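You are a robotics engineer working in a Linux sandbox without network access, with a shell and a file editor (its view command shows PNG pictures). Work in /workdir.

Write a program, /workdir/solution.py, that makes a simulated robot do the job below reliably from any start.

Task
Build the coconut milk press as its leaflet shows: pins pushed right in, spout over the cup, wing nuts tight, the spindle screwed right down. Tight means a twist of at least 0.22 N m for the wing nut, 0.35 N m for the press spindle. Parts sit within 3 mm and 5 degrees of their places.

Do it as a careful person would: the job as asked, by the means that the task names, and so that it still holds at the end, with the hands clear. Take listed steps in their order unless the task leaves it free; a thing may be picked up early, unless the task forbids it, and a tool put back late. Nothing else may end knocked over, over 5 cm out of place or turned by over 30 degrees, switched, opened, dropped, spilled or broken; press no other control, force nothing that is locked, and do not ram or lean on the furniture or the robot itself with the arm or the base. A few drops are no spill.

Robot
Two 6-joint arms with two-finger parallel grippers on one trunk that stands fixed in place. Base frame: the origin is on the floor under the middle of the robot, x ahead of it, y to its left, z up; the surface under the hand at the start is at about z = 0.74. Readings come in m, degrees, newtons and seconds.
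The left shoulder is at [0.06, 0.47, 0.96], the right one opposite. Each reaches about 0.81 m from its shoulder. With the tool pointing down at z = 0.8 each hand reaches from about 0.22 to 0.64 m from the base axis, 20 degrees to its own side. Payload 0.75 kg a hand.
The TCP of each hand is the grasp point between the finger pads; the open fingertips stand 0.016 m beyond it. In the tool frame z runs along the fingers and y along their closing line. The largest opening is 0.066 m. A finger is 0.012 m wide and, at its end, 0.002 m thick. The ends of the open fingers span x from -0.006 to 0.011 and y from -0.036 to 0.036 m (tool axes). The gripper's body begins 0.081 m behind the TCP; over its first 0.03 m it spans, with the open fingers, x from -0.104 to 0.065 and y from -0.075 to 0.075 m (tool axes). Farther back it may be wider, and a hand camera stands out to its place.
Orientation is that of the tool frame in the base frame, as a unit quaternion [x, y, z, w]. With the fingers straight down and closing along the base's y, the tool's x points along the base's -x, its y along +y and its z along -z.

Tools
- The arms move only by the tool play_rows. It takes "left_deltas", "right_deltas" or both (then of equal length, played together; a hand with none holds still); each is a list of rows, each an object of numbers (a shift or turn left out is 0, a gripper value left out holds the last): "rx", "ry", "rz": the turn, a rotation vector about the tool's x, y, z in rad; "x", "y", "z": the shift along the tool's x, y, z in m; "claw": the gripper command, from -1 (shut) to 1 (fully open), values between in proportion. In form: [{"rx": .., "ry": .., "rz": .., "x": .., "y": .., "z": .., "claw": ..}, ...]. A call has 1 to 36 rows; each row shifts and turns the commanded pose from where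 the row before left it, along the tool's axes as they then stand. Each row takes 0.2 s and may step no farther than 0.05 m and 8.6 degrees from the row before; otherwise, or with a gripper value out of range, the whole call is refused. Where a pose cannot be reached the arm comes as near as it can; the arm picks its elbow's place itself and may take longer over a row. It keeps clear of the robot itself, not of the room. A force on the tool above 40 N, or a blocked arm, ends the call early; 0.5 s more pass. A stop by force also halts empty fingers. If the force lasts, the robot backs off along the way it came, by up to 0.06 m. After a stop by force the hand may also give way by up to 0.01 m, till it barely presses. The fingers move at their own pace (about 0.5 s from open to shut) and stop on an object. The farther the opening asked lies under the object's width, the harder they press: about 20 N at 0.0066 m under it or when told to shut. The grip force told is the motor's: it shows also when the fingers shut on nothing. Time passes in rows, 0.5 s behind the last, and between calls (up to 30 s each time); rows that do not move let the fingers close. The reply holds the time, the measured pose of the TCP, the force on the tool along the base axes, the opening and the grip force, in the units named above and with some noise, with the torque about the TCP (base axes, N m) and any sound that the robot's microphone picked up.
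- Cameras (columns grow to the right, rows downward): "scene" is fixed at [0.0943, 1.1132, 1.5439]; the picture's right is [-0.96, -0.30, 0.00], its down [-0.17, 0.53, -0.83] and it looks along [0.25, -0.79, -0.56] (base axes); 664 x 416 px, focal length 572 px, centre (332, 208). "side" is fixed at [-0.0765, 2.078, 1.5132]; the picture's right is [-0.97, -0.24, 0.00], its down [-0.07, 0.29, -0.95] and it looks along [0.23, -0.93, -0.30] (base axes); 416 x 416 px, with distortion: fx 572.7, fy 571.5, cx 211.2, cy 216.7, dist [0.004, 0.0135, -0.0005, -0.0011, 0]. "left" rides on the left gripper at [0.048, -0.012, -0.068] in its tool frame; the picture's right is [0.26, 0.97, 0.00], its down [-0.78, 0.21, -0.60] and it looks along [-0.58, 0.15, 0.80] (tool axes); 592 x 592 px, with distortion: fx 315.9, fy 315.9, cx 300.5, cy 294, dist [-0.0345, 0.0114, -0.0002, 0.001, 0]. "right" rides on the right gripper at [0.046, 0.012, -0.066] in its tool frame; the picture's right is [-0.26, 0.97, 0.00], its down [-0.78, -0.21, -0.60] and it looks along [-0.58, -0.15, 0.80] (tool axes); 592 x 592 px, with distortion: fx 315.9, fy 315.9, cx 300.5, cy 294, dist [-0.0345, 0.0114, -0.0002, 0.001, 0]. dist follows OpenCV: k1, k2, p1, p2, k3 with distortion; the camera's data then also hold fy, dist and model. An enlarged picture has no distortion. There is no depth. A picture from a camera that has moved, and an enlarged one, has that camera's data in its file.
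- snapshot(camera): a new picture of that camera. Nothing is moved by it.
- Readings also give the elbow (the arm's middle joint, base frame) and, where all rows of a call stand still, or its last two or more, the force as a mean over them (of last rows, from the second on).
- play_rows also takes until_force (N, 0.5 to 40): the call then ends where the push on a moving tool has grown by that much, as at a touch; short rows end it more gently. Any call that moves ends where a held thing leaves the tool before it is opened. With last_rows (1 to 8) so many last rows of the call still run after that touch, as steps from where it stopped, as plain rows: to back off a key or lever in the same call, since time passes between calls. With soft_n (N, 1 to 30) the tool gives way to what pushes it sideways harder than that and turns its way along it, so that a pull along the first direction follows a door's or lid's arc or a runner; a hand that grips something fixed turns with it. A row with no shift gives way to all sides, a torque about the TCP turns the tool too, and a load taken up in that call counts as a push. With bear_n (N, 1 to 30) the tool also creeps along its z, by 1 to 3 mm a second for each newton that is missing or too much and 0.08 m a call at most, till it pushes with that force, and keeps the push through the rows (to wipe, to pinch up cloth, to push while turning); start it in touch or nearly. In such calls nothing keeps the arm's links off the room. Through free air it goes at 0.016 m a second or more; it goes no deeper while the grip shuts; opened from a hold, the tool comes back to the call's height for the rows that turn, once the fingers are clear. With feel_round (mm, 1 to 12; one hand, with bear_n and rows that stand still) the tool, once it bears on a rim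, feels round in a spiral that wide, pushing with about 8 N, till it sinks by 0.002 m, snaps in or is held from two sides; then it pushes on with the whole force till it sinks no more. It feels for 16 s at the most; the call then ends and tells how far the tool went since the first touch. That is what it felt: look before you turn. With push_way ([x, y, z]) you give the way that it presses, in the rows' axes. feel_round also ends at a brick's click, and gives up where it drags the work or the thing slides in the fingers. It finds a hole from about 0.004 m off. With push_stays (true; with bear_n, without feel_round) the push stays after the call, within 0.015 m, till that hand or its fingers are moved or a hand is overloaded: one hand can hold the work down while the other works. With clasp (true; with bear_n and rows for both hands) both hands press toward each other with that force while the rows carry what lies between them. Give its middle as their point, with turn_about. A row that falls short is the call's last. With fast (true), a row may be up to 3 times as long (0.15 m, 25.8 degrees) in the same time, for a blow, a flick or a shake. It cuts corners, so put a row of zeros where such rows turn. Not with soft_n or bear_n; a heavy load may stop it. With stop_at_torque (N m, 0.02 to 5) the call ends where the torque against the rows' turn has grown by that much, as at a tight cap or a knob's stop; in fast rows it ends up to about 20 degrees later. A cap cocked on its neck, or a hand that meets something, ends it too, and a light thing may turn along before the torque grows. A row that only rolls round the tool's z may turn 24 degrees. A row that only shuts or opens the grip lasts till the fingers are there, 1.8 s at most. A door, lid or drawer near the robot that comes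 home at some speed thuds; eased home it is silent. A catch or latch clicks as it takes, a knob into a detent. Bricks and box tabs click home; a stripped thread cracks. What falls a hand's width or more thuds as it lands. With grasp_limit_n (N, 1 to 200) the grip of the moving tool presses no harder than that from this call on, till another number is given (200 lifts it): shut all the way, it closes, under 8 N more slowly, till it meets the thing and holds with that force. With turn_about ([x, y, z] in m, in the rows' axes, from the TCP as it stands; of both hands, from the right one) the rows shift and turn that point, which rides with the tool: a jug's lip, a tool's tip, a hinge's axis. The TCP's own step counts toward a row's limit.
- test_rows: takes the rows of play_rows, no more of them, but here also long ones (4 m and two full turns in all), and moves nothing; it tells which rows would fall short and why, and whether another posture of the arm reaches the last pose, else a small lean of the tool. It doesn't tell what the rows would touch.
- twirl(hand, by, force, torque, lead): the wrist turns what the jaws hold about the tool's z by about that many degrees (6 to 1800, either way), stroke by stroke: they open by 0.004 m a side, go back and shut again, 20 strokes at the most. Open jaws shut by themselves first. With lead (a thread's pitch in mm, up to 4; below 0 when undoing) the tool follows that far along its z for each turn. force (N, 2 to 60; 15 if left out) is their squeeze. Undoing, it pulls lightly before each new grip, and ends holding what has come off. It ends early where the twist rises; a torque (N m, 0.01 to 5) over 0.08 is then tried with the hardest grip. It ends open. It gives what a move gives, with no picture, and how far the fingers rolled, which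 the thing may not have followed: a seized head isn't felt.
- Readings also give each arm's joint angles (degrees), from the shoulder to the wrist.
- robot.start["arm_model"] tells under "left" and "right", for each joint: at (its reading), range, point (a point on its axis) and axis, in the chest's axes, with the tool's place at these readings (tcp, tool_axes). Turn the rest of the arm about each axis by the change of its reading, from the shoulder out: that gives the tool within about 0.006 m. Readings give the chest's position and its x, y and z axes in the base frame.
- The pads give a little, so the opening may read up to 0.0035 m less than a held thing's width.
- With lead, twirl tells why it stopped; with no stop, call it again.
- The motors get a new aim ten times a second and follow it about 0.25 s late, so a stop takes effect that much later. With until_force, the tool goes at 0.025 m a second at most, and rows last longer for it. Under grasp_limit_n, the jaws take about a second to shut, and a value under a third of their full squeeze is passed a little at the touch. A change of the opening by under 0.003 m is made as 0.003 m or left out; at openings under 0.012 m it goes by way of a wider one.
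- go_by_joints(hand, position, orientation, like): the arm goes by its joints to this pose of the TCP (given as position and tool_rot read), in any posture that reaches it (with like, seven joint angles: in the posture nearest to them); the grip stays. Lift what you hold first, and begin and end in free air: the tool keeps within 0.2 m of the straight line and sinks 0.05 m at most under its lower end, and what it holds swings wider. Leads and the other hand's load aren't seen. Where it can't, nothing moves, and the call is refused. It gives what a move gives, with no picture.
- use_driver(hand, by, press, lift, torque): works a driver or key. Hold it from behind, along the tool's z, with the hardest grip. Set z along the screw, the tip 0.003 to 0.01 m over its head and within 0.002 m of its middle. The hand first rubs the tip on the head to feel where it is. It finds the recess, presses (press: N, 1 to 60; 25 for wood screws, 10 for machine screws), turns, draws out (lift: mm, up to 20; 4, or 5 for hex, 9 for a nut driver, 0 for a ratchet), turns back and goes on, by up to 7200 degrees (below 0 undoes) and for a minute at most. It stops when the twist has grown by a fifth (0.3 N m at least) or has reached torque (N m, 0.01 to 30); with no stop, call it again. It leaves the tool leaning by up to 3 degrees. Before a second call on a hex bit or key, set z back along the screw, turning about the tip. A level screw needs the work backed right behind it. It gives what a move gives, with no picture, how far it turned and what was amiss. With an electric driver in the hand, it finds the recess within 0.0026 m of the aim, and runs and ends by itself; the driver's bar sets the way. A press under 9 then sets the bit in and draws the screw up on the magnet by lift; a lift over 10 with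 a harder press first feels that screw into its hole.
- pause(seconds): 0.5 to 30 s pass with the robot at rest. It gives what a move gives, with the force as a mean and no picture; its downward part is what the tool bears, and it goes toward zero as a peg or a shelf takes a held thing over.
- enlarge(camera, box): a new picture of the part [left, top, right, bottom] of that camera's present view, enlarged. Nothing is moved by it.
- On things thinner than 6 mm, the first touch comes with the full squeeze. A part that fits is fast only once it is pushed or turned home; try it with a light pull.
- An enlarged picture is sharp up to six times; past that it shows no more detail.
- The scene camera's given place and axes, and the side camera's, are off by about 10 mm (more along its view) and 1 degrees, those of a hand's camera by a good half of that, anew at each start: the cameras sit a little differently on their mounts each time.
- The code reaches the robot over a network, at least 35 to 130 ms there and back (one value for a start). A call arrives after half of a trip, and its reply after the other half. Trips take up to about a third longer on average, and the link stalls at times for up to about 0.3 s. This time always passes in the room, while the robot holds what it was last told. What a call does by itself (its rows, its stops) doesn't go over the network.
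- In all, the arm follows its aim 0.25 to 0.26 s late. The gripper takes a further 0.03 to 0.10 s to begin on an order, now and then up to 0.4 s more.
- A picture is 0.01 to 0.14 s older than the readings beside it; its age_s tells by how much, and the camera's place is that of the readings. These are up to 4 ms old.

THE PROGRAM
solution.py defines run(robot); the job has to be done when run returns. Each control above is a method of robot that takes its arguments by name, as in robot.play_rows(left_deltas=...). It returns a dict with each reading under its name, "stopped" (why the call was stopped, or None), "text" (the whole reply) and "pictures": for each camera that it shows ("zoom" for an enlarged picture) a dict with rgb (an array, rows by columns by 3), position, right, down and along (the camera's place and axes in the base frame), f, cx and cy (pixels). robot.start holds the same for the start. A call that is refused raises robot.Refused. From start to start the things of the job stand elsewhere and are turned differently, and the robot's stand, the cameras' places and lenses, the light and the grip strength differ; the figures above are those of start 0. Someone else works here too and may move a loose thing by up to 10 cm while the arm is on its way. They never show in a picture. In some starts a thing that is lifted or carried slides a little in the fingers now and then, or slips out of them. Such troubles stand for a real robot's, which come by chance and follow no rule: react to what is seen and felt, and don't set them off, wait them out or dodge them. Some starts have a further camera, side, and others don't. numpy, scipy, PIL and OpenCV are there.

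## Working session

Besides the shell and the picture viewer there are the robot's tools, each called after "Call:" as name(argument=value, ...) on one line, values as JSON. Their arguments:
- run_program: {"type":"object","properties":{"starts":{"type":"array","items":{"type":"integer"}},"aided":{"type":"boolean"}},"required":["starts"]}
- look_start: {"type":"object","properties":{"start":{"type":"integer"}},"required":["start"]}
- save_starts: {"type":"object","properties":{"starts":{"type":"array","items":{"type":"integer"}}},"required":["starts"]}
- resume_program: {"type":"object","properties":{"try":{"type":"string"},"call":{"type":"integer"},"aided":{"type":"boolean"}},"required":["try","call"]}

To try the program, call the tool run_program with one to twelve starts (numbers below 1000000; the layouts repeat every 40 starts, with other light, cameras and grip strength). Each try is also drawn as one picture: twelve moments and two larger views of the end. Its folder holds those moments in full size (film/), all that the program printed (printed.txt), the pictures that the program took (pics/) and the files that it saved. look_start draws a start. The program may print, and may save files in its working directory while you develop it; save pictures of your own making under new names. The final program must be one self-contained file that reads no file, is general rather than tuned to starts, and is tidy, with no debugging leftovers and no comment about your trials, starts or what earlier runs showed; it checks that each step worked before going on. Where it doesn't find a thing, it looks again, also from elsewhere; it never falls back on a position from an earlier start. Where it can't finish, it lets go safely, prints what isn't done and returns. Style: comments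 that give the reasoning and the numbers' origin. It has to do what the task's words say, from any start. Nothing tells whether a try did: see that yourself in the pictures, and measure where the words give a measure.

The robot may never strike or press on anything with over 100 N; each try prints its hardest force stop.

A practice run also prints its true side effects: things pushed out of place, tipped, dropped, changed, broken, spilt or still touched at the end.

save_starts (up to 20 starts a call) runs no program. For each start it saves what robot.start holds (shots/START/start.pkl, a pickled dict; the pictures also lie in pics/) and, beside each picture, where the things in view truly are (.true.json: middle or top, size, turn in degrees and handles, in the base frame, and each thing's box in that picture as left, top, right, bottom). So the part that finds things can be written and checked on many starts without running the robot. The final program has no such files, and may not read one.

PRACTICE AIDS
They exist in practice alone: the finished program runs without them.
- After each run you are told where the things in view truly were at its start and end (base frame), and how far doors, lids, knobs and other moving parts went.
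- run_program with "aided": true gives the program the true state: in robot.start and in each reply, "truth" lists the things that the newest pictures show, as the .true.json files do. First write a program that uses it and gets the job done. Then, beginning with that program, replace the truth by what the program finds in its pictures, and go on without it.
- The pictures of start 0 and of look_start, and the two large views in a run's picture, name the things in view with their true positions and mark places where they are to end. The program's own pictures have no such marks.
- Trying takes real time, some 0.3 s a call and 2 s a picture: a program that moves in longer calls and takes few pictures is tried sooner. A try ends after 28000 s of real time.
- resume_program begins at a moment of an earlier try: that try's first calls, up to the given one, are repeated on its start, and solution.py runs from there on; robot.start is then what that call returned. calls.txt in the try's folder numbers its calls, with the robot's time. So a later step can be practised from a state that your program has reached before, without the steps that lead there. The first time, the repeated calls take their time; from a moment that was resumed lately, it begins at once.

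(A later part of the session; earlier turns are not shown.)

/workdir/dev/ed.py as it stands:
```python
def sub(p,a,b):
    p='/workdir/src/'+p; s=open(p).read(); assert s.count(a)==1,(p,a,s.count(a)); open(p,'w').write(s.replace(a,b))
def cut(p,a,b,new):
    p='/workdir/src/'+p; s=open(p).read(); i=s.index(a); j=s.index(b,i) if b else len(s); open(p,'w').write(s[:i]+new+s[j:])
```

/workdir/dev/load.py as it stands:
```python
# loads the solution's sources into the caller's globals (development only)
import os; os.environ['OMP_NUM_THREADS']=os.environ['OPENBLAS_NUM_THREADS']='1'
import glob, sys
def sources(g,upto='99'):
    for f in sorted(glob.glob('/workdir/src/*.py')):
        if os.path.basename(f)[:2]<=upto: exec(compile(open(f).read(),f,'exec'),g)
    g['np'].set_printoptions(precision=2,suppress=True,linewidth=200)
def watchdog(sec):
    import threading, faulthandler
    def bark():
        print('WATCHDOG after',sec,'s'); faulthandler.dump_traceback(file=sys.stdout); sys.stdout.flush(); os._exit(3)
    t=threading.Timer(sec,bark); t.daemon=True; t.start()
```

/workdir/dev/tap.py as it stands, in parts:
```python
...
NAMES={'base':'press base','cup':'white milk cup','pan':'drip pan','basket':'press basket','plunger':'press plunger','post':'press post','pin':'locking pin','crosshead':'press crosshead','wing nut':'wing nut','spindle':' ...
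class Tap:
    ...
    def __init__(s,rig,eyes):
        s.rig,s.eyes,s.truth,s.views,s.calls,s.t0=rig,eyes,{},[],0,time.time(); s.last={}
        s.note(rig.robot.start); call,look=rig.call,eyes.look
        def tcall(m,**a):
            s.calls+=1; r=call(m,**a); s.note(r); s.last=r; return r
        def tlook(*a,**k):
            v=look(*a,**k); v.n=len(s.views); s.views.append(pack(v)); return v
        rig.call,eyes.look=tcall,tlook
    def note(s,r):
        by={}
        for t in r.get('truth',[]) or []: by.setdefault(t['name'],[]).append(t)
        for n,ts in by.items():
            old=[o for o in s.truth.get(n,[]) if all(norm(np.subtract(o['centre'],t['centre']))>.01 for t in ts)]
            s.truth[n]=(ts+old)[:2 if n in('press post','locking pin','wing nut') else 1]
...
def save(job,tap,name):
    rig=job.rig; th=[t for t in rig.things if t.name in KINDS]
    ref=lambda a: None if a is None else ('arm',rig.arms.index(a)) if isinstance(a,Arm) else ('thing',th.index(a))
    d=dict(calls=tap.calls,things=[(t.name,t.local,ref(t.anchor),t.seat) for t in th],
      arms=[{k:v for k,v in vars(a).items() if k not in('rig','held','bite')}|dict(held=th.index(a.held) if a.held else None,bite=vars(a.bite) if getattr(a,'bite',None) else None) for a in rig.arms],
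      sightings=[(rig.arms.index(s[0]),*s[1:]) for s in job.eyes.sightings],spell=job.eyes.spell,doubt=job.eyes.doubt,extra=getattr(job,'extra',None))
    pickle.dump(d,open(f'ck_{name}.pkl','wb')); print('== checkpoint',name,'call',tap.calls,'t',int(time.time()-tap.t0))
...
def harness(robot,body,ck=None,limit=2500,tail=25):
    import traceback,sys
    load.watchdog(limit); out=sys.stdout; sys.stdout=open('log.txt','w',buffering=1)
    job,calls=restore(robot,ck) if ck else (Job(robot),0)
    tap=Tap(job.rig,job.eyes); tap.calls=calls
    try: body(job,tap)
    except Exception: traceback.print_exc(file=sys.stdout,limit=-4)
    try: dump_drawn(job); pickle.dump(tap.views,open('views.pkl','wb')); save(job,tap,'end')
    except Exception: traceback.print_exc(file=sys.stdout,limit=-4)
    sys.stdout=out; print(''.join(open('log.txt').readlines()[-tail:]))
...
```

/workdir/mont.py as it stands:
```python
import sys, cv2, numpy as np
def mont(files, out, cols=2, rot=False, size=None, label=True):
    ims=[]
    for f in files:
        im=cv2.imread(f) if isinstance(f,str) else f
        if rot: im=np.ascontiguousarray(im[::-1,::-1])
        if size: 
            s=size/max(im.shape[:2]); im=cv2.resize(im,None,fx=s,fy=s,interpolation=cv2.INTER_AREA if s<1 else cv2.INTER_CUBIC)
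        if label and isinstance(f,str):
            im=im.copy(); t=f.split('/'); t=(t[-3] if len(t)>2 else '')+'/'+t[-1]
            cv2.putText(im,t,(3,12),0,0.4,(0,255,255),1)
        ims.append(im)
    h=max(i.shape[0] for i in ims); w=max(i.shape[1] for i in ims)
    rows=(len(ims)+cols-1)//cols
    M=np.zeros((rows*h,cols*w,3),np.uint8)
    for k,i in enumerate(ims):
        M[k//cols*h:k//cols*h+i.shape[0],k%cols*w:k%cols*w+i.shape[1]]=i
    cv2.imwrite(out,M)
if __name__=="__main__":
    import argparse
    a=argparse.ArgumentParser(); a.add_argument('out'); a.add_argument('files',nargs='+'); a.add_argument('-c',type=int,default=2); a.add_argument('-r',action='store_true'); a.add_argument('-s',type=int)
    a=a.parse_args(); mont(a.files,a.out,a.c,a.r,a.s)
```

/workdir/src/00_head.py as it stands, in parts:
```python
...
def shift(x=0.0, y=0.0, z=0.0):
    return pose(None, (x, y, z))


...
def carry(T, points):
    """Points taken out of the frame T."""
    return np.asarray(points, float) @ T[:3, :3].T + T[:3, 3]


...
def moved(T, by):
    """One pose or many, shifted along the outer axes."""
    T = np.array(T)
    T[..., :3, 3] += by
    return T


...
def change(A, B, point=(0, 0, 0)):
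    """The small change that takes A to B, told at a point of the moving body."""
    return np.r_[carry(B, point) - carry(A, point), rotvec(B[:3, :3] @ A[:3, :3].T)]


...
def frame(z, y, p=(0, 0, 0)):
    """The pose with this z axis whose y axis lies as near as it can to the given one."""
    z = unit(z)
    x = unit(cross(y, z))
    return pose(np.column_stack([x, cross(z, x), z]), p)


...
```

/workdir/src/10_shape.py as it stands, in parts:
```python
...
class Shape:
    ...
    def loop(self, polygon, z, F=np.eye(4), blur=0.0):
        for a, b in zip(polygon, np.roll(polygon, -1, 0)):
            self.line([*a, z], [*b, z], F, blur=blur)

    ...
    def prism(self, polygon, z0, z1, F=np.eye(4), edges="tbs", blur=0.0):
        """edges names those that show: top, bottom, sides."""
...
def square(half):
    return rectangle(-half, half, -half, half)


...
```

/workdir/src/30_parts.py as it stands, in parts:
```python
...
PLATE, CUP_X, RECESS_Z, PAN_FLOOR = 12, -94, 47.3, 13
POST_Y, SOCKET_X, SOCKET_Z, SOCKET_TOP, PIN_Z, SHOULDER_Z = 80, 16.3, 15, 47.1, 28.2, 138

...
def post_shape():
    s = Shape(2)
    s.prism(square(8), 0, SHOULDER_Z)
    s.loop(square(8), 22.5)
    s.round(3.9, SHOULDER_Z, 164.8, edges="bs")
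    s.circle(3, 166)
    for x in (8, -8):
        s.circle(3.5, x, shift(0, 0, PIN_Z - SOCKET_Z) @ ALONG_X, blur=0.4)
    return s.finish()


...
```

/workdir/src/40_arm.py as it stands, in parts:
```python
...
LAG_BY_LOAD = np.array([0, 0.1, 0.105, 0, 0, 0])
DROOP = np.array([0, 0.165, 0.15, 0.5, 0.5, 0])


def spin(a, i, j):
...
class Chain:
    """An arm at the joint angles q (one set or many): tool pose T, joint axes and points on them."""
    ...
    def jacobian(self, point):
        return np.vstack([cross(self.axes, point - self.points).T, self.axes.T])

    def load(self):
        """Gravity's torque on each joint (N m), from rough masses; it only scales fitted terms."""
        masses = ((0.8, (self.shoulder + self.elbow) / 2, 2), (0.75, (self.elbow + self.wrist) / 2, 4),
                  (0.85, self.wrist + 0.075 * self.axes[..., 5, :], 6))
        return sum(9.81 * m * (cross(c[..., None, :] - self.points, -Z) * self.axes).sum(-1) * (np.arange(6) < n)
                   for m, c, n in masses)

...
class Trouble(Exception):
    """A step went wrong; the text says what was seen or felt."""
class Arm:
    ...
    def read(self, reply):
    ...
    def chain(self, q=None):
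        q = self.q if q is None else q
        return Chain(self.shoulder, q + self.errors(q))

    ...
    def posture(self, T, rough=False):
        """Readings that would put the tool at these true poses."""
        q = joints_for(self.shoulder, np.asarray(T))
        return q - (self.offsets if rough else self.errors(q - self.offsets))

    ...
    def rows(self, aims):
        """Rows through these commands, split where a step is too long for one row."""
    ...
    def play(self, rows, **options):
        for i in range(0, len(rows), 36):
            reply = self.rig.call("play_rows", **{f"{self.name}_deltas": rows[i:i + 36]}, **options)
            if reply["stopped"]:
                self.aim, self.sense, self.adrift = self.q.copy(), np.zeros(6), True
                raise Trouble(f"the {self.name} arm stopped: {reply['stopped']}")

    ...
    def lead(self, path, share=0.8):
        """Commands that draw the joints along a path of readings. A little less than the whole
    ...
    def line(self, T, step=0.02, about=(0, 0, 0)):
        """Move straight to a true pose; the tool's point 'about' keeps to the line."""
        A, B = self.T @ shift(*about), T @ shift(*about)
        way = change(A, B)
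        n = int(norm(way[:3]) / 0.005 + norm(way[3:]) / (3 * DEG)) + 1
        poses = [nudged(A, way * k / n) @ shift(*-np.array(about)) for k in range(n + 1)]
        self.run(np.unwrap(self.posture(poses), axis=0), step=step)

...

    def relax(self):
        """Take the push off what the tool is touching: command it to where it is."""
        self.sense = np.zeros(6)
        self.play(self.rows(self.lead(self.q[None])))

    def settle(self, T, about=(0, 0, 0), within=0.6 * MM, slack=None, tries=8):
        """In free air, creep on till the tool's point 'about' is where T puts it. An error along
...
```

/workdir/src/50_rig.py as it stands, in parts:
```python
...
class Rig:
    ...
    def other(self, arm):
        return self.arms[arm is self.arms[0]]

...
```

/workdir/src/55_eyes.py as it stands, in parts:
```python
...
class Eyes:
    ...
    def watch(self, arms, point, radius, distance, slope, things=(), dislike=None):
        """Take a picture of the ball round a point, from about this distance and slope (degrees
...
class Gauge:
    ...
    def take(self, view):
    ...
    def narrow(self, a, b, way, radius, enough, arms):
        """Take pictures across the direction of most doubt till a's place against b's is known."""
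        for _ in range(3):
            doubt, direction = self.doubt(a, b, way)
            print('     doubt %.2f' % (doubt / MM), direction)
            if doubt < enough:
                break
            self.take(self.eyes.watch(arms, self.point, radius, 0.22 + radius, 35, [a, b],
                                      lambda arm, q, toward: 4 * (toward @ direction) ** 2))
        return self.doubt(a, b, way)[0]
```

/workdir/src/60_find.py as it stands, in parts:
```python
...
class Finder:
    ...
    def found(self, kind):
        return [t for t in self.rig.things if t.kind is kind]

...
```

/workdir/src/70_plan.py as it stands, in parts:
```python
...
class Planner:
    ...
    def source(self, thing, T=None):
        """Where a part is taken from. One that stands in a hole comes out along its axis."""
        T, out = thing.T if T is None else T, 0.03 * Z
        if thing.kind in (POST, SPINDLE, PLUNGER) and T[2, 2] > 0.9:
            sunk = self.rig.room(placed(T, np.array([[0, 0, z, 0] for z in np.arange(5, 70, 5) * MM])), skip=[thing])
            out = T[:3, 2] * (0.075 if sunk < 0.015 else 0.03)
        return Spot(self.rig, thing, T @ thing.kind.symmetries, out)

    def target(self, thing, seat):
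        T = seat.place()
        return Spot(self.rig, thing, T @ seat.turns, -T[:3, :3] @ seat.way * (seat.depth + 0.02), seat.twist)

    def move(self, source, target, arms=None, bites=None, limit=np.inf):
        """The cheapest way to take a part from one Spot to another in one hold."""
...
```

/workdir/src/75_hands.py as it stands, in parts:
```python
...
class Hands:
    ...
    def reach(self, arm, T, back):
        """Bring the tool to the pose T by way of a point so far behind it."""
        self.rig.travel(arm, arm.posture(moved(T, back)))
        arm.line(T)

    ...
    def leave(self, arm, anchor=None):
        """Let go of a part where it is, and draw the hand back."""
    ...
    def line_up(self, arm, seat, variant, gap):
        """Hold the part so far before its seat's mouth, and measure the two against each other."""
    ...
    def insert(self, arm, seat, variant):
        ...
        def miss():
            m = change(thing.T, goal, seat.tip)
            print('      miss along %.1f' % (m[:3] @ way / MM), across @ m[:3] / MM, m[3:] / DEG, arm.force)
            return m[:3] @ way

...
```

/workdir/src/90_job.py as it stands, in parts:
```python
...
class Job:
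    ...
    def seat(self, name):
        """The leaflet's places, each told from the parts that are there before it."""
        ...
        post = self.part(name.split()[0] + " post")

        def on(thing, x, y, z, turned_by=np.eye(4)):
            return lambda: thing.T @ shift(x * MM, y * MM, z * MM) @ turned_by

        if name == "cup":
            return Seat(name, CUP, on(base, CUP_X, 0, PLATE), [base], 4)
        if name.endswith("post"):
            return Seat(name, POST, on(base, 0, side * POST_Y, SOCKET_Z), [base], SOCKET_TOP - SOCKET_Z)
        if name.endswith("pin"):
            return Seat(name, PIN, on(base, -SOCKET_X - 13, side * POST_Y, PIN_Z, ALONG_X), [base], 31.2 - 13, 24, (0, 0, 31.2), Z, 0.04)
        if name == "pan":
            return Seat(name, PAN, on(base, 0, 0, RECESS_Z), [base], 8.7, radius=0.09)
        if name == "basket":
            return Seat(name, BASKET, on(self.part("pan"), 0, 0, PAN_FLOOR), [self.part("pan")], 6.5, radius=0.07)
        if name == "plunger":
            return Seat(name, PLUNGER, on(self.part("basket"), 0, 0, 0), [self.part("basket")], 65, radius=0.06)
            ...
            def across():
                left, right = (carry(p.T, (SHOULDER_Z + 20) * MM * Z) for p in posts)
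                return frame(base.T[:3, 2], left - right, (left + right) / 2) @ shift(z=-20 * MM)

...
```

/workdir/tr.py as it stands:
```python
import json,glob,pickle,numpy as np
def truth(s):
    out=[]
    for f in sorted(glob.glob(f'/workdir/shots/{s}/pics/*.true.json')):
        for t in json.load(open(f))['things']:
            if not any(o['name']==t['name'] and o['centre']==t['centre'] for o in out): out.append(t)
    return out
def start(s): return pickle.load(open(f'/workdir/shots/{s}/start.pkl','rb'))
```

Call:
resume_program(try="018_start5", call=133, aided=true)

```text
start 5: the program ran to its end; ended at 422 s after 119 calls; force stops 0; side effects: press pin1 is still touched; picture: runs/020_start5/film.png
truly, at the start (base frame, m): press base middle [0.492, -0.052, 0.768], turned -96.0 degrees; white milk cup middle [0.542, 0.278, 0.767], turned -159.0 degrees; drip pan middle [0.404, 0.172, 0.763], turned -83.0 degrees; press basket middle [0.462, 0.386, 0.777], turned 94.0 degrees; press plunger middle [0.627, 0.154, 0.784], turned 14.0 degrees; press post middle [0.58, -0.283, 0.831], turned -105.0 degrees; locking pin middle [0.349, -0.2, 0.755], turned -22.0 degrees; press post middle [0.564, -0.341, 0.831], turned -105.0 degrees; locking pin middle [0.376, -0.291, 0.755], turned -105.0 degrees; press crosshead middle [0.471, -0.342, 0.761], turned -105.0 degrees; wing nut middle [0.316, -0.391, 0.756], turned 179.0 degrees; wing nut middle [0.389, -0.425, 0.756], turned -7.0 degrees; press spindle middle [0.599, -0.484, 0.754], turned -156.0 degrees; press frame board middle [0.461, -0.339, 0.765], turned -105.0 degrees; press basket board middle [0.456, 0.229, 0.744], turned -83.0 degrees
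truly, at the end (base frame, m): press base middle [0.35, -0.027, 0.768], turned -100.0 degrees; white milk cup middle [0.29, -0.018, 0.771], turned 175.0 degrees; drip pan middle [0.404, 0.172, 0.763], turned -83.0 degrees; press basket middle [0.462, 0.386, 0.777], turned 94.0 degrees; press plunger middle [0.627, 0.154, 0.784], turned 14.0 degrees; press post middle [0.368, -0.111, 0.835], turned -98.0 degrees; locking pin middle [0.349, -0.2, 0.755], turned -22.0 degrees; press post middle [0.395, 0.046, 0.835], turned -100.0 degrees; locking pin middle [0.358, 0.054, 0.766], turned -101.0 degrees; press crosshead middle [0.471, -0.342, 0.761], turned -105.0 degrees; wing nut middle [0.316, -0.391, 0.756], turned 179.0 degrees; wing nut middle [0.389, -0.425, 0.756], turned -7.0 degrees; press spindle middle [0.599, -0.484, 0.754], turned -156.0 degrees; press basket board middle [0.456, 0.229, 0.744], turned -83.0 degrees; press leaflet middle [0.8, -0.08, 0.873], turned -87.0 degrees; press frame board middle [0.461, -0.339, 0.765], turned -105.0 degrees
3.5]
      miss along 12.6 [4.44 1.73] [ 0.25 -0.58 -0.7 ] [-11.9 -12.    3.2]
      v16 right base 0.67 share 0.11 [-0.51  0.13 -0.09 -0.02 -0.31 -0.01]
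      v16 right pin 0.63 share 0.59 [-0.09  0.05  0.85 -0.07 -2.39  0.41]
     doubt 0.48 [-0.72  0.51  0.47]
      v17 left base 0.66 share 0.24 [-0.18  0.02 -0.19 -0.34  0.45 -0.15]
      v17 left pin 0.80 share 0.54 [ 0.63  0.46  0.22 -0.19  0.04  0.02]
     doubt 0.28 [0.28 0.74 0.61]
   lined up, doubt 0.28 [-12.04   2.65   0.14   0.15   2.3   -0.27]
   settle 3.6656074016029834
      miss along 28.4 [0.5  2.81] [ 0.05 -0.13 -0.79] [ 0.1 -0.7  1.7]
      miss along 19.9 [0.69 2.58] [-0.36 -0.26 -0.52] [-2.2 -3.   1.9]
      miss along 19.0 [1.71 1.11] [-0.01 -0.04 -0.5 ] [-1.  -4.1 -0.2]
      miss along 18.6 [-1.45  3.66] [-0.49 -0.14 -0.02] [-0.9 -6.7  0. ]
      miss along 18.4 [-1.6  3.3] [-0.44  0.05 -0.21] [-2.  -3.5 -0.2]
      v18 right base 0.74 share 0.11 [ 0.01 -0.07 -0.12  0.06 -0.11  0.13]
      v18 right pin 0.76 share 0.58 [-0.    0.1  -0.37  0.47  1.24  0.4 ]
     doubt 0.51 [-0.68  0.53  0.51]
      v19 left base 0.69 share 0.22 [ 0.43  0.07 -0.26 -0.38  0.3  -0.1 ]
      v19 left pin 0.75 share 0.69 [ 0.64  0.84  0.35 -0.09  0.28 -0.19]
     doubt 0.30 [0.36 0.79 0.49]
   lined up, doubt 0.30 [ 6.86 -4.02  0.51 -0.74 -1.47 -0.41]
   settle 0.5211709125966689
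      miss along 20.2 [ 0.5  -0.09] [ 0.25  0.06 -0.24] [ 1.3  1.4 -3.3]
      miss along 15.3 [-0.84  1.1 ] [-0.35 -0.19  0.27] [-5.4 -7.7  1.9]
      miss along 15.5 [0.13 1.39] [-0.28 -0.26  0.15] [-3.7 -6.9 -0.5]
      miss along 14.7 [-0.95  1.16] [-0.56 -0.26  0.11] [-2.  -7.8 -2.4]
      miss along 13.9 [1.85 2.33] [-0.28 -0.49 -0.54] [ -9.1 -11.    4.2]
      miss along 13.3 [2.78 2.42] [-0.11 -0.6  -0.48] [-8.7 -6.9  2.4]
      miss along 12.5 [3.88 2.44] [-0.02 -0.6  -0.73] [ -9.3 -10.7   4.4]
Traceback (most recent call last):
  File "solution.py", line 8, in body
    job.step(n); print(tap.errors(only=job.part(n).name)); save(job,tap,n.replace(' ',''))
    ~~~~~~~~^^^
  File "/workdir/src/90_job.py", line 99, in step
    arm, thing = self.bring(seat)
                 ~~~~~~~~~~^^^^^^
  File "/workdir/src/90_job.py", line 93, in bring
    self.hands.fit(plan.arm, seat, plan.end)
    ~~~~~~~~~~~~~~^^^^^^^^^^^^^^^^^^^^^^^^^^
  File "/workdir/src/75_hands.py", line 163, in fit
    raise Trouble(f"the {thing.name} doesn't go into its place")
tap.Trouble: the pin doesn't go into its place
== checkpoint end call 252 t 241
```

```bash
cd /workdir; head -72 runs/020_start5/log.txt | cut -c1-150; python3 - <<'E'
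import cv2,sys
from mont import mont
mont([cv2.imread('runs/020_start5/ov/%03d.jpg'%i) for i in (12,13,14,15,17,19)],'v/l5.png',3,size=500)
E
```

```text
left post plan 0.15 ('right', array([ 0.,  0., 85.]), 30, 30) 0.0s
   v0 hover 0.73 [-0.19 -4.86  1.16 -0.26 -0.42 -3.16]
   settle 1.1238820601932011
   settle 1.2252909580246965 [-0.44 -0.92 -0.68  0.18  0.39 -0.28]
   width 15.1 of 16.0 [-0.95 -1.12 -0.27  0.08  0.16  0.01]
      v1 right post 0.62 share 0.87 [ 0.28  1.81 -0.68  5.01 -1.87 -1.58]
      v2 right base 0.85 share 0.22 [-0.88 -0.56  0.37  0.   -0.04  0.01]
      v2 right post 0.85 share 0.61 [ 0.5   3.24  1.27 -2.94  0.09  0.25]
     doubt 0.62 [-0.21 -0.86  0.47]
      v3 left base 0.69 share 0.31 [ 1.17 -0.25 -0.01 -0.36 -0.02 -0.45]
      v3 left post 0.69 share 0.44 [ 0.91 -1.25  1.26 -1.64  0.63  0.13]
     doubt 0.26 [-0.68  0.72  0.11]
   lined up, doubt 0.26 [ 0.23  0.71 -1.34  4.17 -0.72  0.14]
   settle 0.5589792622772878
      miss along 35.5 [0.36 0.32] [-0.02 -0.03  0.07] [-5.  -6.5 -1.7]
      miss along 28.3 [-1.25 -0.68] [-0.18 -0.24  0.42] [-1.4 -0.7  0.9]
      miss along 0.7 [-1.38 -1.62] [-0.28 -0.43  0.48] [-1.3 -1.3  2.1]
      miss along 0.7 [-1.38 -1.62] [-0.28 -0.43  0.48] [-1.3 -1.3  2.1]
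     doubt 1.50 [0. 0. 1.]
      v4 left base 0.70 share 0.33 [ 2.37 -0.26  0.79 -0.4  -0.04 -0.41]
      v4 left post 0.81 share 0.71 [ 1.42 -2.3  -2.88  0.6   0.28  1.56]
     doubt 1.27 [-0.84  0.51  0.18]
      v5 right base 0.75 share 0.28 [-2.58 -0.8   0.03  0.16  0.41  0.58]
      v5 right post 0.73 share 0.70 [ 0.11  0.69 -1.19 -0.55 -0.95 -0.44]
     doubt 0.36 [-0.07 -0.17  0.98]
   inspect post score 0.81 doubt 0.36 [ 0.15 -0.23 -1.57  0.29 -0.07  0.2 ]
base [-2.9, -0.5, -0.9]; post [-2.1, -0.3, -0.8]; post [-3.0, 1.7, -3.9]
== checkpoint leftpost call 167 t 51
right post plan 0.03 ('right', array([ 0.,  0., 85.]), 8, 10) 0.0s
   v6 hover 0.76 [-1.22 -0.45  3.65 -1.34  0.36 -0.5 ]
   settle 1.117162143617737
   settle 1.4537577173097471 [-0.97 -0.9  -0.62 -0.06  0.29 -0.01]
   width 15.1 of 16.0 [-0.77 -0.4  -0.62 -0.02  0.21  0.03]
      v7 right post 0.87 share 0.84 [ 1.17  0.21  1.29 -0.79 -3.22 -2.  ]
      v8 right base 0.80 share 0.30 [-1.01 -0.11  0.73  0.16 -0.03  0.08]
      v8 right post 0.87 share 0.58 [-0.11  0.19  3.47  0.16  0.57 -0.05]
     doubt 0.60 [-0.66  0.01  0.75]
      v9 left base 0.70 share 0.21 [-0.97  0.87  0.75 -0.03  0.22 -0.08]
      v9 left post 0.75 share 0.41 [-0.33 -1.17 -1.4   0.21  0.21  0.57]
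     doubt 0.27 [-0.79 -0.61 -0.01]
   lined up, doubt 0.27 [ 1.67  0.82  0.46  0.03 -0.94 -0.11]
   settle 0.5838022168914134
      miss along 33.4 [ 0.4  -0.24] [ 0.11  0.07 -0.31] [ 3.   3.4 -2.9]
      miss along 26.3 [-0.51  0.59] [ 0.04  0.15 -0.07] [0.6 0.4 1.7]
      miss along 0.8 [-1.23  1.03] [-0.16  0.5   0.16] [0.3 1.5 6.8]
      miss along 0.8 [-1.23  1.03] [-0.16  0.5   0.16] [0.3 1.5 6.8]
     doubt 1.50 [1. 0. 0.]
      v10 right base 0.70 share 0.83 [-0.19 -0.37  0.95  0.27  0.22  0.43]
      v10 right post 0.85 share 0.71 [-0.23 -0.57 -3.46  0.62  0.49  1.81]
     doubt 1.22 [ 0.  -0.8  0.6]
      v11 left base 0.79 share 0.34 [-0.43  0.68  0.56  0.11 -0.1  -0.14]
      v11 left post 0.87 share 0.71 [-0.7  -0.38 -1.14 -0.57 -0.18 -0.3 ]
     doubt 0.45 [-0.24 -0.97 -0.02]
   inspect post score 0.87 doubt 0.45 [ 0.2  -0.35 -2.32  0.2  -0.11  1.39]
base [-3.6, -0.9, -0.2]; post [-3.1, -0.7, 0.2]; post [-3.4, -1.5, -0.5]
== checkpoint rightpost call 195 t 99
left pin plan 1.11 ('right', array([  0.,   0., -11.]), 40, 42) 0.4s
   v12 hover 0.79 [-1.7   1.12 -1.64  0.13  0.19 -0.39]
   settle 0.3484109784389674
   settle 1.6416041070382408 [-1.62  0.27  0.08 -0.09 -0.03  0.02]
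   width 13.3 of 14.3 [-1.73 -0.04  0.17 -0.18 -0.01  0.09]
      v13 right pin 0.72 share 0.57 [ 1.25 -0.41  1.08 -0.63 -0.5  -0.75]
      v14 right base 0.75 share 0.12 [-1.42  1.47  1.29  0.12 -0.27 -0.16]
      v14 right pin 0.70 share 0.59 [-0.12  0.    0.07  0.44  0.18 -0.18]
     doubt 0.48 [-0.68  0.57  0.47]
      v15 left base 0.64 share 0.23 [ 0.5   0.1  -0.24 -0.31  0.5   0.04]
      v15 left pin 0.76 share 0.61 [ 0.16  1.59 -0.09 -0.33  0.17 -0.05]
     doubt 0.30 [-0.31 -0.79 -0.53]
   lined up, doubt 0.30 [-3.2   1.99  1.01 -0.73 -0.31  0.72]
   settle 0.47411643673118
      miss along 19.3 [-0.17  0.1 ] [ 0.1   0.15 -0.34] [-1.2 -7.1  3.1]
      miss along 15.7 [0.11 0.53] [ 0.12  0.09 -0.24] [-5.7 -8.6  3.5]
```

View /workdir/v/l5.png

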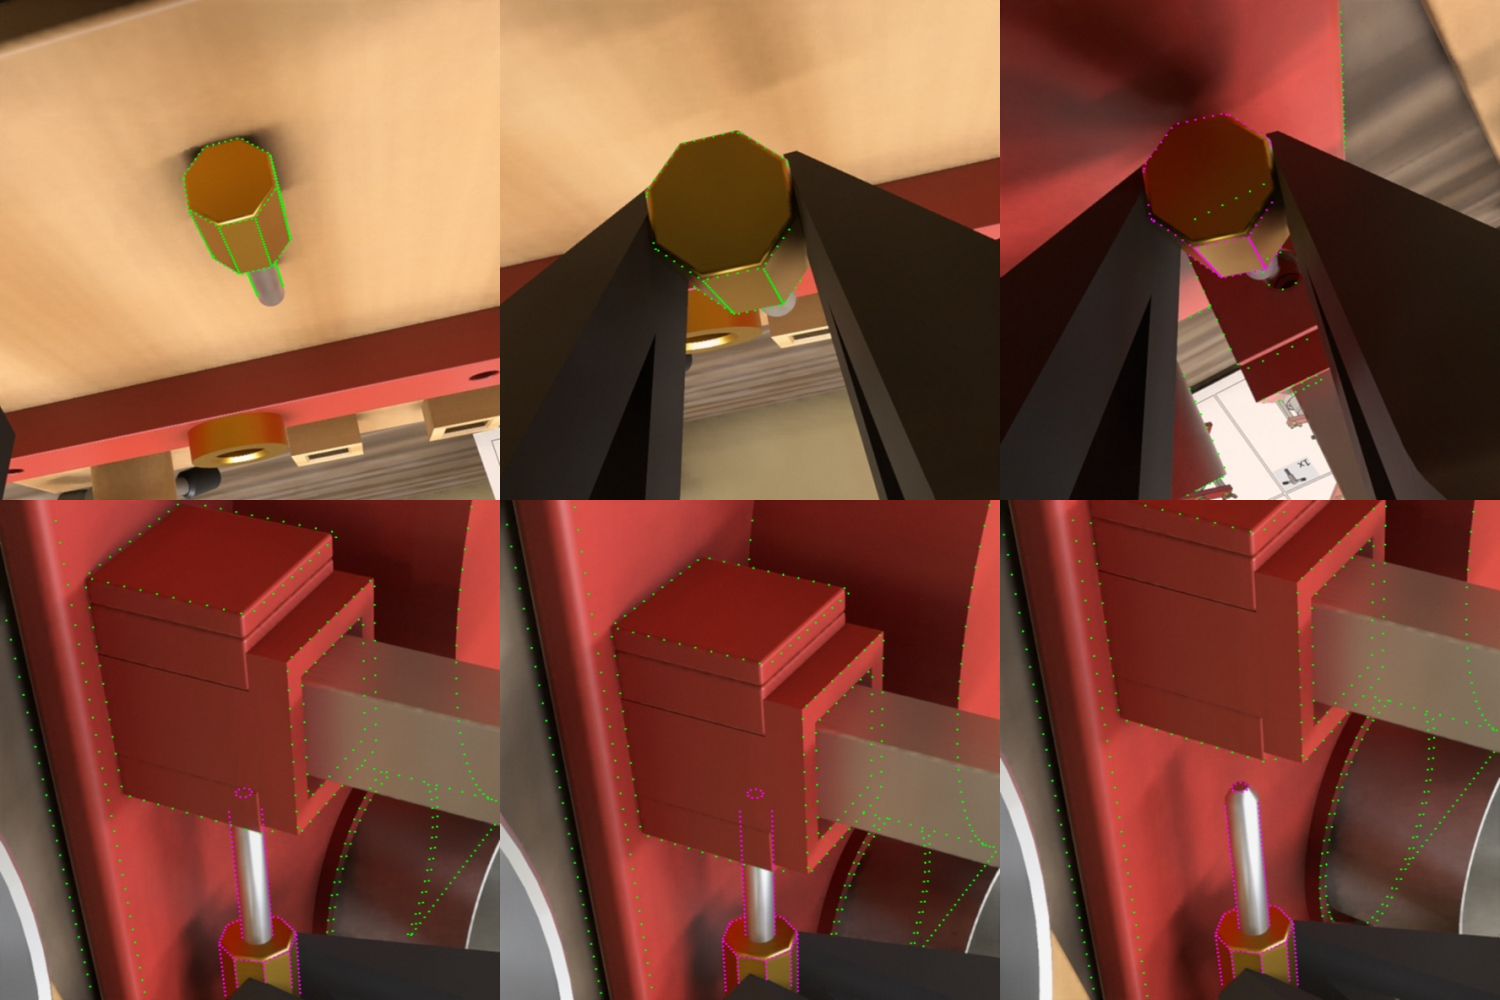

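```bash
cd /workdir; python3 - <<'E'
from tr import truth
seen=set()
for t in truth(5):
    if t['name'] not in seen and any(k in t['name'] for k in ('press','pin','nut','pan','cup')): seen.add(t['name']); print({k:v for k,v in t.items() if k!='box'})
E
ls runs/020_start5/pics | tail -5; sed -n 72,78p runs/020_start5/log.txt
```

```text
{'name': 'press base', 'centre': [0.492, -0.052, 0.768], 'size': [0.204, 0.196, 0.056], 'yaw': -96.0, 'tilt': 0, 'foot_top_z': [0.74, 0.796]}
{'name': 'white milk cup', 'centre': [0.542, 0.278, 0.767], 'size': [0.054, 0.054, 0.038], 'yaw': -159.0, 'tilt': 0, 'foot_top_z': [0.748, 0.786]}
{'name': 'drip pan', 'centre': [0.404, 0.172, 0.763], 'size': [0.12, 0.146, 0.03], 'yaw': -83.0, 'tilt': 0, 'foot_top_z': [0.748, 0.778]}
{'name': 'press basket', 'centre': [0.462, 0.386, 0.777], 'size': [0.085, 0.085, 0.065], 'yaw': 94.0, 'tilt': 7, 'foot_top_z': [0.74, 0.815]}
{'name': 'press plunger', 'centre': [0.627, 0.154, 0.784], 'size': [0.078, 0.078, 0.074], 'yaw': 14.0, 'tilt': 12, 'foot_top_z': [0.739, 0.829]}
{'name': 'press post', 'centre': [0.58, -0.283, 0.831], 'size': [0.016, 0.016, 0.166], 'yaw': -105.0, 'tilt': 0, 'foot_top_z': [0.748, 0.914]}
{'name': 'locking pin', 'centre': [0.349, -0.2, 0.755], 'size': [0.014, 0.051, 0.014], 'yaw': -22.0, 'tilt': 0, 'foot_top_z': [0.748, 0.762]}
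{'name': 'press crosshead', 'centre': [0.471, -0.342, 0.761], 'size': [0.192, 0.034, 0.026], 'yaw': -105.0, 'tilt': 0, 'foot_top_z': [0.748, 0.774]}
{'name': 'wing nut', 'centre': [0.316, -0.391, 0.756], 'size': [0.042, 0.017, 0.023], 'yaw': 179.0, 'tilt': 90, 'foot_top_z': [0.748, 0.765]}
{'name': 'press spindle', 'centre': [0.599, -0.484, 0.754], 'size': [0.11, 0.024, 0.086], 'yaw': -156.0, 'tilt': 80, 'foot_top_z': [0.722, 0.787]}
{'name': 'press frame board', 'centre': [0.461, -0.339, 0.765], 'size': [0.25, 0.3, 0.05], 'yaw': -105.0, 'tilt': 0, 'foot_top_z': [0.74, 0.79]}
{'name': 'press basket board', 'centre': [0.456, 0.229, 0.744], 'size': [0.25, 0.3, 0.008], 'yaw': -83.0, 'tilt': 0, 'foot_top_z': [0.74, 0.748]}
262_zoom.png
278_zoom.json
278_zoom.png
279_zoom.json
279_zoom.png
      miss along 15.7 [0.11 0.53] [ 0.12  0.09 -0.24] [-5.7 -8.6  3.5]
      miss along 15.6 [0.52 0.62] [-0.07 -0.09 -0.29] [-5.1 -7.7  0.3]
      miss along 15.3 [0.55 0.63] [ 0.03 -0.03 -0.43] [-2.2 -5.1 -2.9]
      miss along 14.5 [-0.36  0.4 ] [-0.15 -0.24  0.31] [ -4.6 -10.4  -1.9]
      miss along 13.7 [2.53 1.7 ] [ 0.25 -0.34 -0.3 ] [-11.1 -12.    3.9]
      miss along 13.0 [3.8  1.54] [ 0.26 -0.52 -0.74] [ -9.6 -10.8   3.5]
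      miss along 12.6 [4.44 1.73] [ 0.25 -0.58 -0.7 ] [-11.9 -12.    3.2]
```

```bash
cd /workdir/dev; python3 - <<'E'
from ed import *
sub('30_parts.py',"POST_Y, SOCKET_X, SOCKET_Z, SOCKET_TOP, PIN_Z, SHOULDER_Z = 80, 16.3, 15, 47.1, 28.2, 138","POST_Y, SOCKET_X, SOCKET_TOP, PIN_Z, SHOULDER_Z = 80, 16.3, 47.1, 28.2, 138")
sub('30_parts.py',"PIN_Z - SOCKET_Z","PIN_Z - PLATE")
sub('30_parts.py',"    s.prism(square(8), 0, SHOULDER_Z)\n    s.loop(square(8), 22.5)\n","    s.prism(square(6), 0, 3, edges=\"\")\n    s.prism(square(8), 3, SHOULDER_Z)\n    s.loop(square(8), 25.5)\n")
sub('90_job.py',"SOCKET_Z), [base], SOCKET_TOP - SOCKET_Z)","PLATE), [base], SOCKET_TOP - PLATE)")
sub('55_eyes.py',"4 * (toward @ direction) ** 2))","4 * (toward @ direction) ** 2 + 3 * np.maximum(toward @ way + 0.2, 0)))")
sub('40_arm.py',"DROOP = np.array([0, 0.165, 0.15, 0.5, 0.5, 0])\n","DROOP = np.array([0, 0.165, 0.15, 0.5, 0.5, 0])\nSTIFFNESS = np.array([70, 265, 227, 20, 37, 10])  # N m / rad\n")
sub('40_arm.py',"    def relax(self):",'''    def press(self, poses, forces, about=(0, 0, 0), **options):
        """One row for each of these true poses, with the tool's point 'about' pushing with a force.
        The joints differ tenfold in stiffness, so each is led by just what its share of the load bends it."""
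        path = np.unwrap(self.posture(poses), axis=0)
        if not np.isfinite(path).all():
            raise Trouble(f"a move is out of the {self.name} arm's reach")
        bends = [force @ self.chain(q).jacobian(carry(T, about))[:3] / STIFFNESS for q, T, force in zip(path, poses, forces)]
        self.play(self.rows(np.array(self.lead(path)) + bends), **options)

    def relax(self):''')
p='/workdir/dev/tap.py'; s=open(p).read()
s=s.replace("s.note(r); s.last=r; return r","s.note(r); s.last=r; s.data.append((s.calls,m,[(x.aim.copy(),x.q.copy(),x.force,x.moment) for x in rig.arms])); return r").replace("s.last={}","s.last={}; s.data=[]")
s=s.replace("pickle.dump(tap.views,open('views.pkl','wb'));","pickle.dump(tap.views,open('views.pkl','wb')); pickle.dump(tap.data,open('data.pkl','wb'));")
s+='''def tru(tap,name,near):
    t=min(tap.truth[NAMES[name]],key=lambda x:norm(near-x['centre'])); return {k:v for k,v in t.items() if k not in('box','name','size')}
'''
open(p,'w').write(s)
E
cd ..; cat > solution.py <<'E'
import sys; sys.path.append('/workdir/dev')
from tap import *
def body(job,tap):
    for p in job.finder.found(POST): p.T=job.seat(p.seat).place()
    planner,hands=job.planner,job.hands; seat=job.seat('right pin')
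    plan,thing=min(((planner.move(planner.source(t),planner.target(t,seat)),t) for t in job.finder.found(PIN)),key=lambda o:o[0].cost)
    arm=plan.arm; print(arm.name,plan.cost); hands.take(plan,thing,.03*Z)
    variant=min(seat.turns,key=lambda S:norm(change(seat.place()@S,plan.end)[3:])); goal=seat.place()@variant; way=goal[:3,2]
    hands.reach(arm,moved(goal,-way*(seat.depth+.008))@inv(thing.local),-.012*way); hands.line_up(arm,seat,variant,.008)
    goal=seat.place()@variant; way=goal[:3,2]; tip=carry(thing.local,seat.tip); across=frame(way,Z)[:3,:2].T
    tool=lambda short: moved(goal,-short*way)@inv(thing.local)
    def miss(s=''):
        m=change(thing.T,goal,seat.tip); print(s,'miss along %.1f'%(m[:3]@way/MM),across@m[:3]/MM,m[3:]/DEG,arm.force,tap.last.get('sound') or ''); return m[:3]@way
    arm.line(tool(seat.depth+2.5*MM),about=tip); arm.settle(tool(seat.depth+2.5*MM),tip,slack=way); miss(); save(job,tap,'pinready')
    arm.line(tool(seat.depth-4*MM),step=.002); short=miss(); f0=0
    for f in (1,2,3,4,5,6,8,10,12,14):
        arm.press([tool(short-2*MM)]*4,[way*x for x in np.linspace(f0,f,3).tolist()+[f]],tip); short=miss('F %d'%f); f0=f
        if short<0: break
    print(tap.last['text'][-400:])
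    arm.relax(); miss(); job.eyes.watch([job.rig.other(arm)],thing.middle,.04,.26,35,[thing]); print(tru(tap,'pin',thing.middle),tru(tap,'base',thing.middle))
def run(robot): harness(robot,body,'/workdir/runs/020_start5/ck_rightpost.pkl',tail=50)
E
```

```text
(no output)
```

Call:
resume_program(try="020_start5", call=195, aided=true)

```text
start 5: the program ran to its end; ended at 366 s after 30 calls; force stops 0; side effects: press pin1 is still touched; picture: runs/021_start5/film.png
truly, at the start (base frame, m): press base middle [0.492, -0.052, 0.768], turned -96.0 degrees; white milk cup middle [0.542, 0.278, 0.767], turned -159.0 degrees; drip pan middle [0.404, 0.172, 0.763], turned -83.0 degrees; press basket middle [0.462, 0.386, 0.777], turned 94.0 degrees; press plunger middle [0.627, 0.154, 0.784], turned 14.0 degrees; press post middle [0.58, -0.283, 0.831], turned -105.0 degrees; locking pin middle [0.349, -0.2, 0.755], turned -22.0 degrees; press post middle [0.564, -0.341, 0.831], turned -105.0 degrees; locking pin middle [0.376, -0.291, 0.755], turned -105.0 degrees; press crosshead middle [0.471, -0.342, 0.761], turned -105.0 degrees; wing nut middle [0.316, -0.391, 0.756], turned 179.0 degrees; wing nut middle [0.389, -0.425, 0.756], turned -7.0 degrees; press spindle middle [0.599, -0.484, 0.754], turned -156.0 degrees; press frame board middle [0.461, -0.339, 0.765], turned -105.0 degrees; press basket board middle [0.456, 0.229, 0.744], turned -83.0 degrees
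truly, at the end (base frame, m): press base middle [0.35, -0.027, 0.768], turned -100.0 degrees; white milk cup middle [0.29, -0.018, 0.771], turned 175.0 degrees; drip pan middle [0.404, 0.172, 0.763], turned -83.0 degrees; press basket middle [0.462, 0.386, 0.777], turned 94.0 degrees; press plunger middle [0.627, 0.154, 0.784], turned 14.0 degrees; press post middle [0.369, -0.112, 0.835], turned -100.0 degrees; locking pin middle [0.349, -0.2, 0.755], turned -22.0 degrees; press post middle [0.395, 0.046, 0.835], turned -100.0 degrees; locking pin middle [0.353, -0.109, 0.768], turned -103.0 degrees; press crosshead middle [0.471, -0.342, 0.761], turned -105.0 degrees; wing nut middle [0.316, -0.391, 0.756], turned 179.0 degrees; wing nut middle [0.389, -0.425, 0.756], turned -7.0 degrees; press spindle middle [0.599, -0.484, 0.754], turned -156.0 degrees; press frame board middle [0.461, -0.339, 0.765], turned -105.0 degrees; press basket board middle [0.456, 0.229, 0.744], turned -83.0 degrees
right 1.0166140857696246
   v0 hover 0.73 [-1.54  0.55 -1.33  0.01 -0.83 -0.38]
   settle 0.6420001855109021
   settle 0.648961435683238 [-0.59 -0.09 -0.26 -0.13  0.22 -0.11]
   width 13.3 of 14.3 [-0.99  0.11 -0.28 -0.1   0.34  0.13]
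      v1 right pin 0.81 share 0.73 [ 0.94 -0.17 -0.14 -0.46  0.76 -0.16]
      v2 right base 0.79 share 0.13 [ 0.15  0.88  0.57  0.35 -0.07  0.47]
      v2 right pin 0.75 share 0.73 [ 0.2   0.01  0.02  0.48 -1.19 -0.87]
     doubt 0.64 [-0.55 -0.54  0.64]
      v3 left base 0.72 share 0.17 [-0.62  0.21  0.13 -0.14 -0.04 -0.6 ]
      v3 left pin 0.83 share 0.49 [-0.35 -0.2  -0.13  0.11  0.95  0.74]
     doubt 0.26 [-0.13  0.26  0.96]
   lined up, doubt 0.26 [ 4.46  1.98  1.62  0.04 -0.42  0.37]
 miss along 20.1 [-0.05 -0.16] [ 0.03  0.14 -0.07] [ 1.1  1.6 -1.1] 
== checkpoint pinready call 213 t 30
 miss along 17.5 [-0.23  0.35] [ 0.13 -0.22 -0.47] [-5.2 -2.4  3.7] 
F 1 miss along 16.9 [-0.84 -0.03] [ 0.02 -0.16 -0.15] [-4.6 -2.   5.3] 
F 2 miss along 16.5 [-1.19 -0.37] [-0.04 -0.12 -0.12] [-5.8 -1.3  4.3] 
F 3 miss along 15.6 [-0.91 -0.4 ] [-0.13 -0.21  0.27] [-6.6 -1.1  5.4] 
F 4 miss along 15.0 [-0.86 -0.44] [-0.28 -0.16  0.13] [-8.5 -2.9  4.9] 
F 5 miss along 13.7 [-0.55 -0.38] [-0.37 -0.26  0.5 ] [-9.3 -0.9  3.2] 
F 6 miss along 13.5 [-0.6  -0.34] [-0.4  -0.33  0.42] [-10.1   0.5   2.7] 
F 8 miss along 10.0 [-0.09 -0.72] [-0.43 -0.42  1.09] [-10.4   1.3   2.2] 
F 10 miss along 3.8 [ 0.14 -1.03] [-0.72 -0.74  1.81] [-10.    2.7  -0.2] 
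F 12 miss along -7.9 [ 1.81 -1.71] [-0.81 -0.47  2.88] [-7.2  5.1  0.6] 
t_contact_force: [-7.2, 5.1, 0.6]
right_moment: [0.02, 0.13, 0.25]
right_grip_width: 0.0133
right_grasp_force: 33.1
right_joint angles: [46.4, 28.8, 0.0, 129.7, 153.2, 26.8, -89.6]
right_elbow: [0.1961, -0.328, 1.1941]
right joints allow a turn about the tool's z of: [260.0, -80.0]
chest position: [-0.0002, 0.0001, 0.96]
chest axes: [[1.0, 0.0, 0.0001], [0.0, 1.0, -0.0001], [-0.0001, 0.0001, 1.0]]
 miss along -8.2 [ 1.77 -1.41] [-0.8  -0.7   3.01] [-0.5 -1.4  1. ] 
{'centre': [0.353, -0.109, 0.768], 'yaw': -103.0, 'tilt': 46, 'foot_top_z': [0.757, 0.78]} {'centre': [0.35, -0.027, 0.768], 'yaw': -100.0, 'tilt': 0, 'foot_top_z': [0.74, 0.796]}
== checkpoint end call 225 t 59
```

```bash
cd /workdir/dev; cat > q4.py <<'E'
from tap import *
D=[]
for r in sys.argv[1:]: D+=pickle.load(open(f'/workdir/runs/{r}/data.pkl','rb'))
rows=[]
for n,m,arms in D:
    if m!='play_rows': continue
    for i,(aim,q,F,M) in enumerate(arms):
        c=Chain(np.array([.06,.47*(1-2*i),.96]),q); tau=-c.jacobian(c.T[:3,3]).T@np.r_[F,M]
        rows.append((n,i,aim-q,tau,c.load()))
for i in (0,1):
    R=[r for r in rows if r[1]==i]; d=np.array([r[2] for r in R]); t=np.array([r[3] for r in R]); L=np.array([r[4] for r in R])
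    for j in range(6):
        A=np.column_stack([d[:,j],L[:,j],np.ones(len(d))]); x=np.linalg.lstsq(A,t[:,j],rcond=None)[0]
        print(i,j,x,'res %.2f'%np.std(A@x-t[:,j]),'sd tau %.2f'%t[:,j].std(),'sd d %.2f deg'%(d[:,j].std()/DEG))
for r in [r for r in rows if r[1]==1][-16:]: print(r[0],r[2]/DEG,r[3])
E
sed -i '1a import sys' q4.py; python3 q4.py 021_start5
```

```text
0 0 [-152.58    0.     -0.99] res 0.29 sd tau 0.59 sd d 0.19 deg
0 1 [68.06  0.49 -2.39] res 0.23 sd tau 0.26 sd d 0.33 deg
0 2 [159.31   1.6   -4.05] res 0.21 sd tau 0.34 sd d 0.07 deg
0 3 [22.86  0.68 -0.06] res 0.08 sd tau 0.10 sd d 0.12 deg
0 4 [98.08 -3.94  0.74] res 0.21 sd tau 0.54 sd d 0.08 deg
0 5 [-4.03  0.    0.06] res 0.03 sd tau 0.03 sd d 0.17 deg
1 0 [74.92  0.    0.04] res 0.34 sd tau 1.61 sd d 1.20 deg
1 1 [79.45  0.15 -0.01] res 0.49 sd tau 0.66 sd d 0.32 deg
1 2 [147.91   0.19   0.65] res 0.45 sd tau 0.94 sd d 0.31 deg
1 3 [25.22  1.1   0.17] res 0.24 sd tau 0.37 sd d 0.69 deg
1 4 [16.84  0.17 -0.1 ] res 0.29 sd tau 0.30 sd d 0.24 deg
1 5 [ 0.17 -0.    0.03] res 0.05 sd tau 0.05 sd d 0.49 deg
207 [-0.29 -0.11 -0.77  0.56  0.15 -0.62] [-0.63  0.51 -0.72  0.21 -0.07  0.04]
209 [-0.27 -0.15 -0.65  0.75  0.24 -0.72] [-0.3   0.19 -0.99  0.15  0.06  0.02]
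211 [-0.32 -0.18 -0.81  0.38 -0.05 -0.45] [-0.72  0.57 -0.68  0.21 -0.15  0.02]
212 [-0.24 -0.27 -0.64  0.67  0.03 -0.21] [-0.19  0.42 -0.37  0.17  0.04  0.12]
213 [-0.07 -0.69 -0.55  0.16  0.    0.27] [-0.06 -0.21  0.46  0.03  0.    0.07]
214 [-0.55 -0.09 -0.85  0.65  0.04 -0.23] [-1.23  0.8  -1.15  0.34 -0.21  0.03]
215 [-0.78 -0.19 -0.66  0.74  0.18 -0.33] [-1.12  1.46 -0.64  0.28 -0.33  0.02]
216 [-1.2  -0.19 -0.72  0.81  0.13 -0.21] [-1.7   1.06 -0.91  0.39 -0.33  0.02]
217 [-1.59 -0.2  -0.76  0.52  0.12 -0.14] [-2.12  1.51 -0.75  0.51 -0.57  0.03]
218 [-1.85 -0.27 -0.96  0.86 -0.23 -0.07] [-2.28  0.71 -2.08  0.65 -0.05  0.1 ]
219 [-2.18 -0.31 -1.01  0.75 -0.35 -0.07] [-3.05  0.32 -1.9   0.7  -0.29 -0.02]
220 [-2.62 -0.3  -1.17  1.02 -0.43  0.  ] [-3.79  0.01 -1.99  0.93 -0.22  0.06]
221 [-3.01 -0.34 -1.03  1.34 -0.18 -0.3 ] [-4.14 -0.17 -1.99  1.01 -0.23  0.08]
222 [-3.41 -0.43 -0.93  1.88 -0.18 -0.8 ] [-4.44 -0.88 -1.95  1.03 -0.31  0.01]
223 [-3.7  -0.54 -0.9   1.03 -0.22  0.07] [-4.2  -0.04 -0.46  0.93 -0.66  0.08]
224 [-0.05 -0.7  -0.42  0.42  0.15 -0.34] [ 0.23  0.34 -0.18  0.01 -0.02  0.08]
```

```bash
cd /workdir; sed -i 's/STIFFNESS = np.array(\[70, 265, 227, 20, 37, 10\])/STIFFNESS = np.array([75, 265, 227, 32, 45, 10])/' src/40_arm.py; cat > solution.py <<'E'
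import sys; sys.path.append('/workdir/dev')
from tap import *
def body(job,tap):
    planner,hands=job.planner,job.hands; seat=job.seat('right pin'); arm=job.rig.arms[1]; thing=arm.held
    variant=min(seat.turns,key=lambda S:norm(change(seat.place()@S,thing.T)[3:]))
    goal=seat.place()@variant@shift(z=.013); way=goal[:3,2]; tip=carry(thing.local,seat.tip); across=frame(way,Z)[:3,:2].T
    tool=lambda short: moved(goal,-short*way)@inv(thing.local)
    def miss(s=''):
        m=change(thing.T,goal,seat.tip); print(s,'miss along %.1f'%(m[:3]@way/MM),across@m[:3]/MM,m[3:]/DEG,arm.force,[l for l in tap.last['text'].split('\n') if 'sound' in l or 'hear' in l],tru(tap,'pin',thing.middle)['centre'] if tap.truth else ''); return m[:3]@way
    arm.line(tool(.027),step=.002); short=miss(); f0=0
    for f in (3,6,8,9,9,9,9,9,10,11,12,13,14,15,16,17,18):
        arm.press([tool(max(short-2*MM,-.001))]*4,[way*x for x in np.linspace(f0,f,3).tolist()+[f]],tip); short=miss('F %d'%f); f0=f
        if short<-.004: break
    print(sorted(tap.last))
    arm.relax(); miss(); hands.leave(arm,job.finder.base); thing.T=goal; thing.seat='right pin'
    job.eyes.watch(job.rig.arms,thing.middle,.04,.2,35,[thing],lambda a,q,t:4*(t@way)**2); print(tru(tap,'pin',thing.middle),tru(tap,'post',thing.middle),tru(tap,'base',thing.middle))
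def run(robot): harness(robot,body,'/workdir/runs/021_start5/ck_pinready.pkl',tail=50)
E
```

```text
(no output)
```

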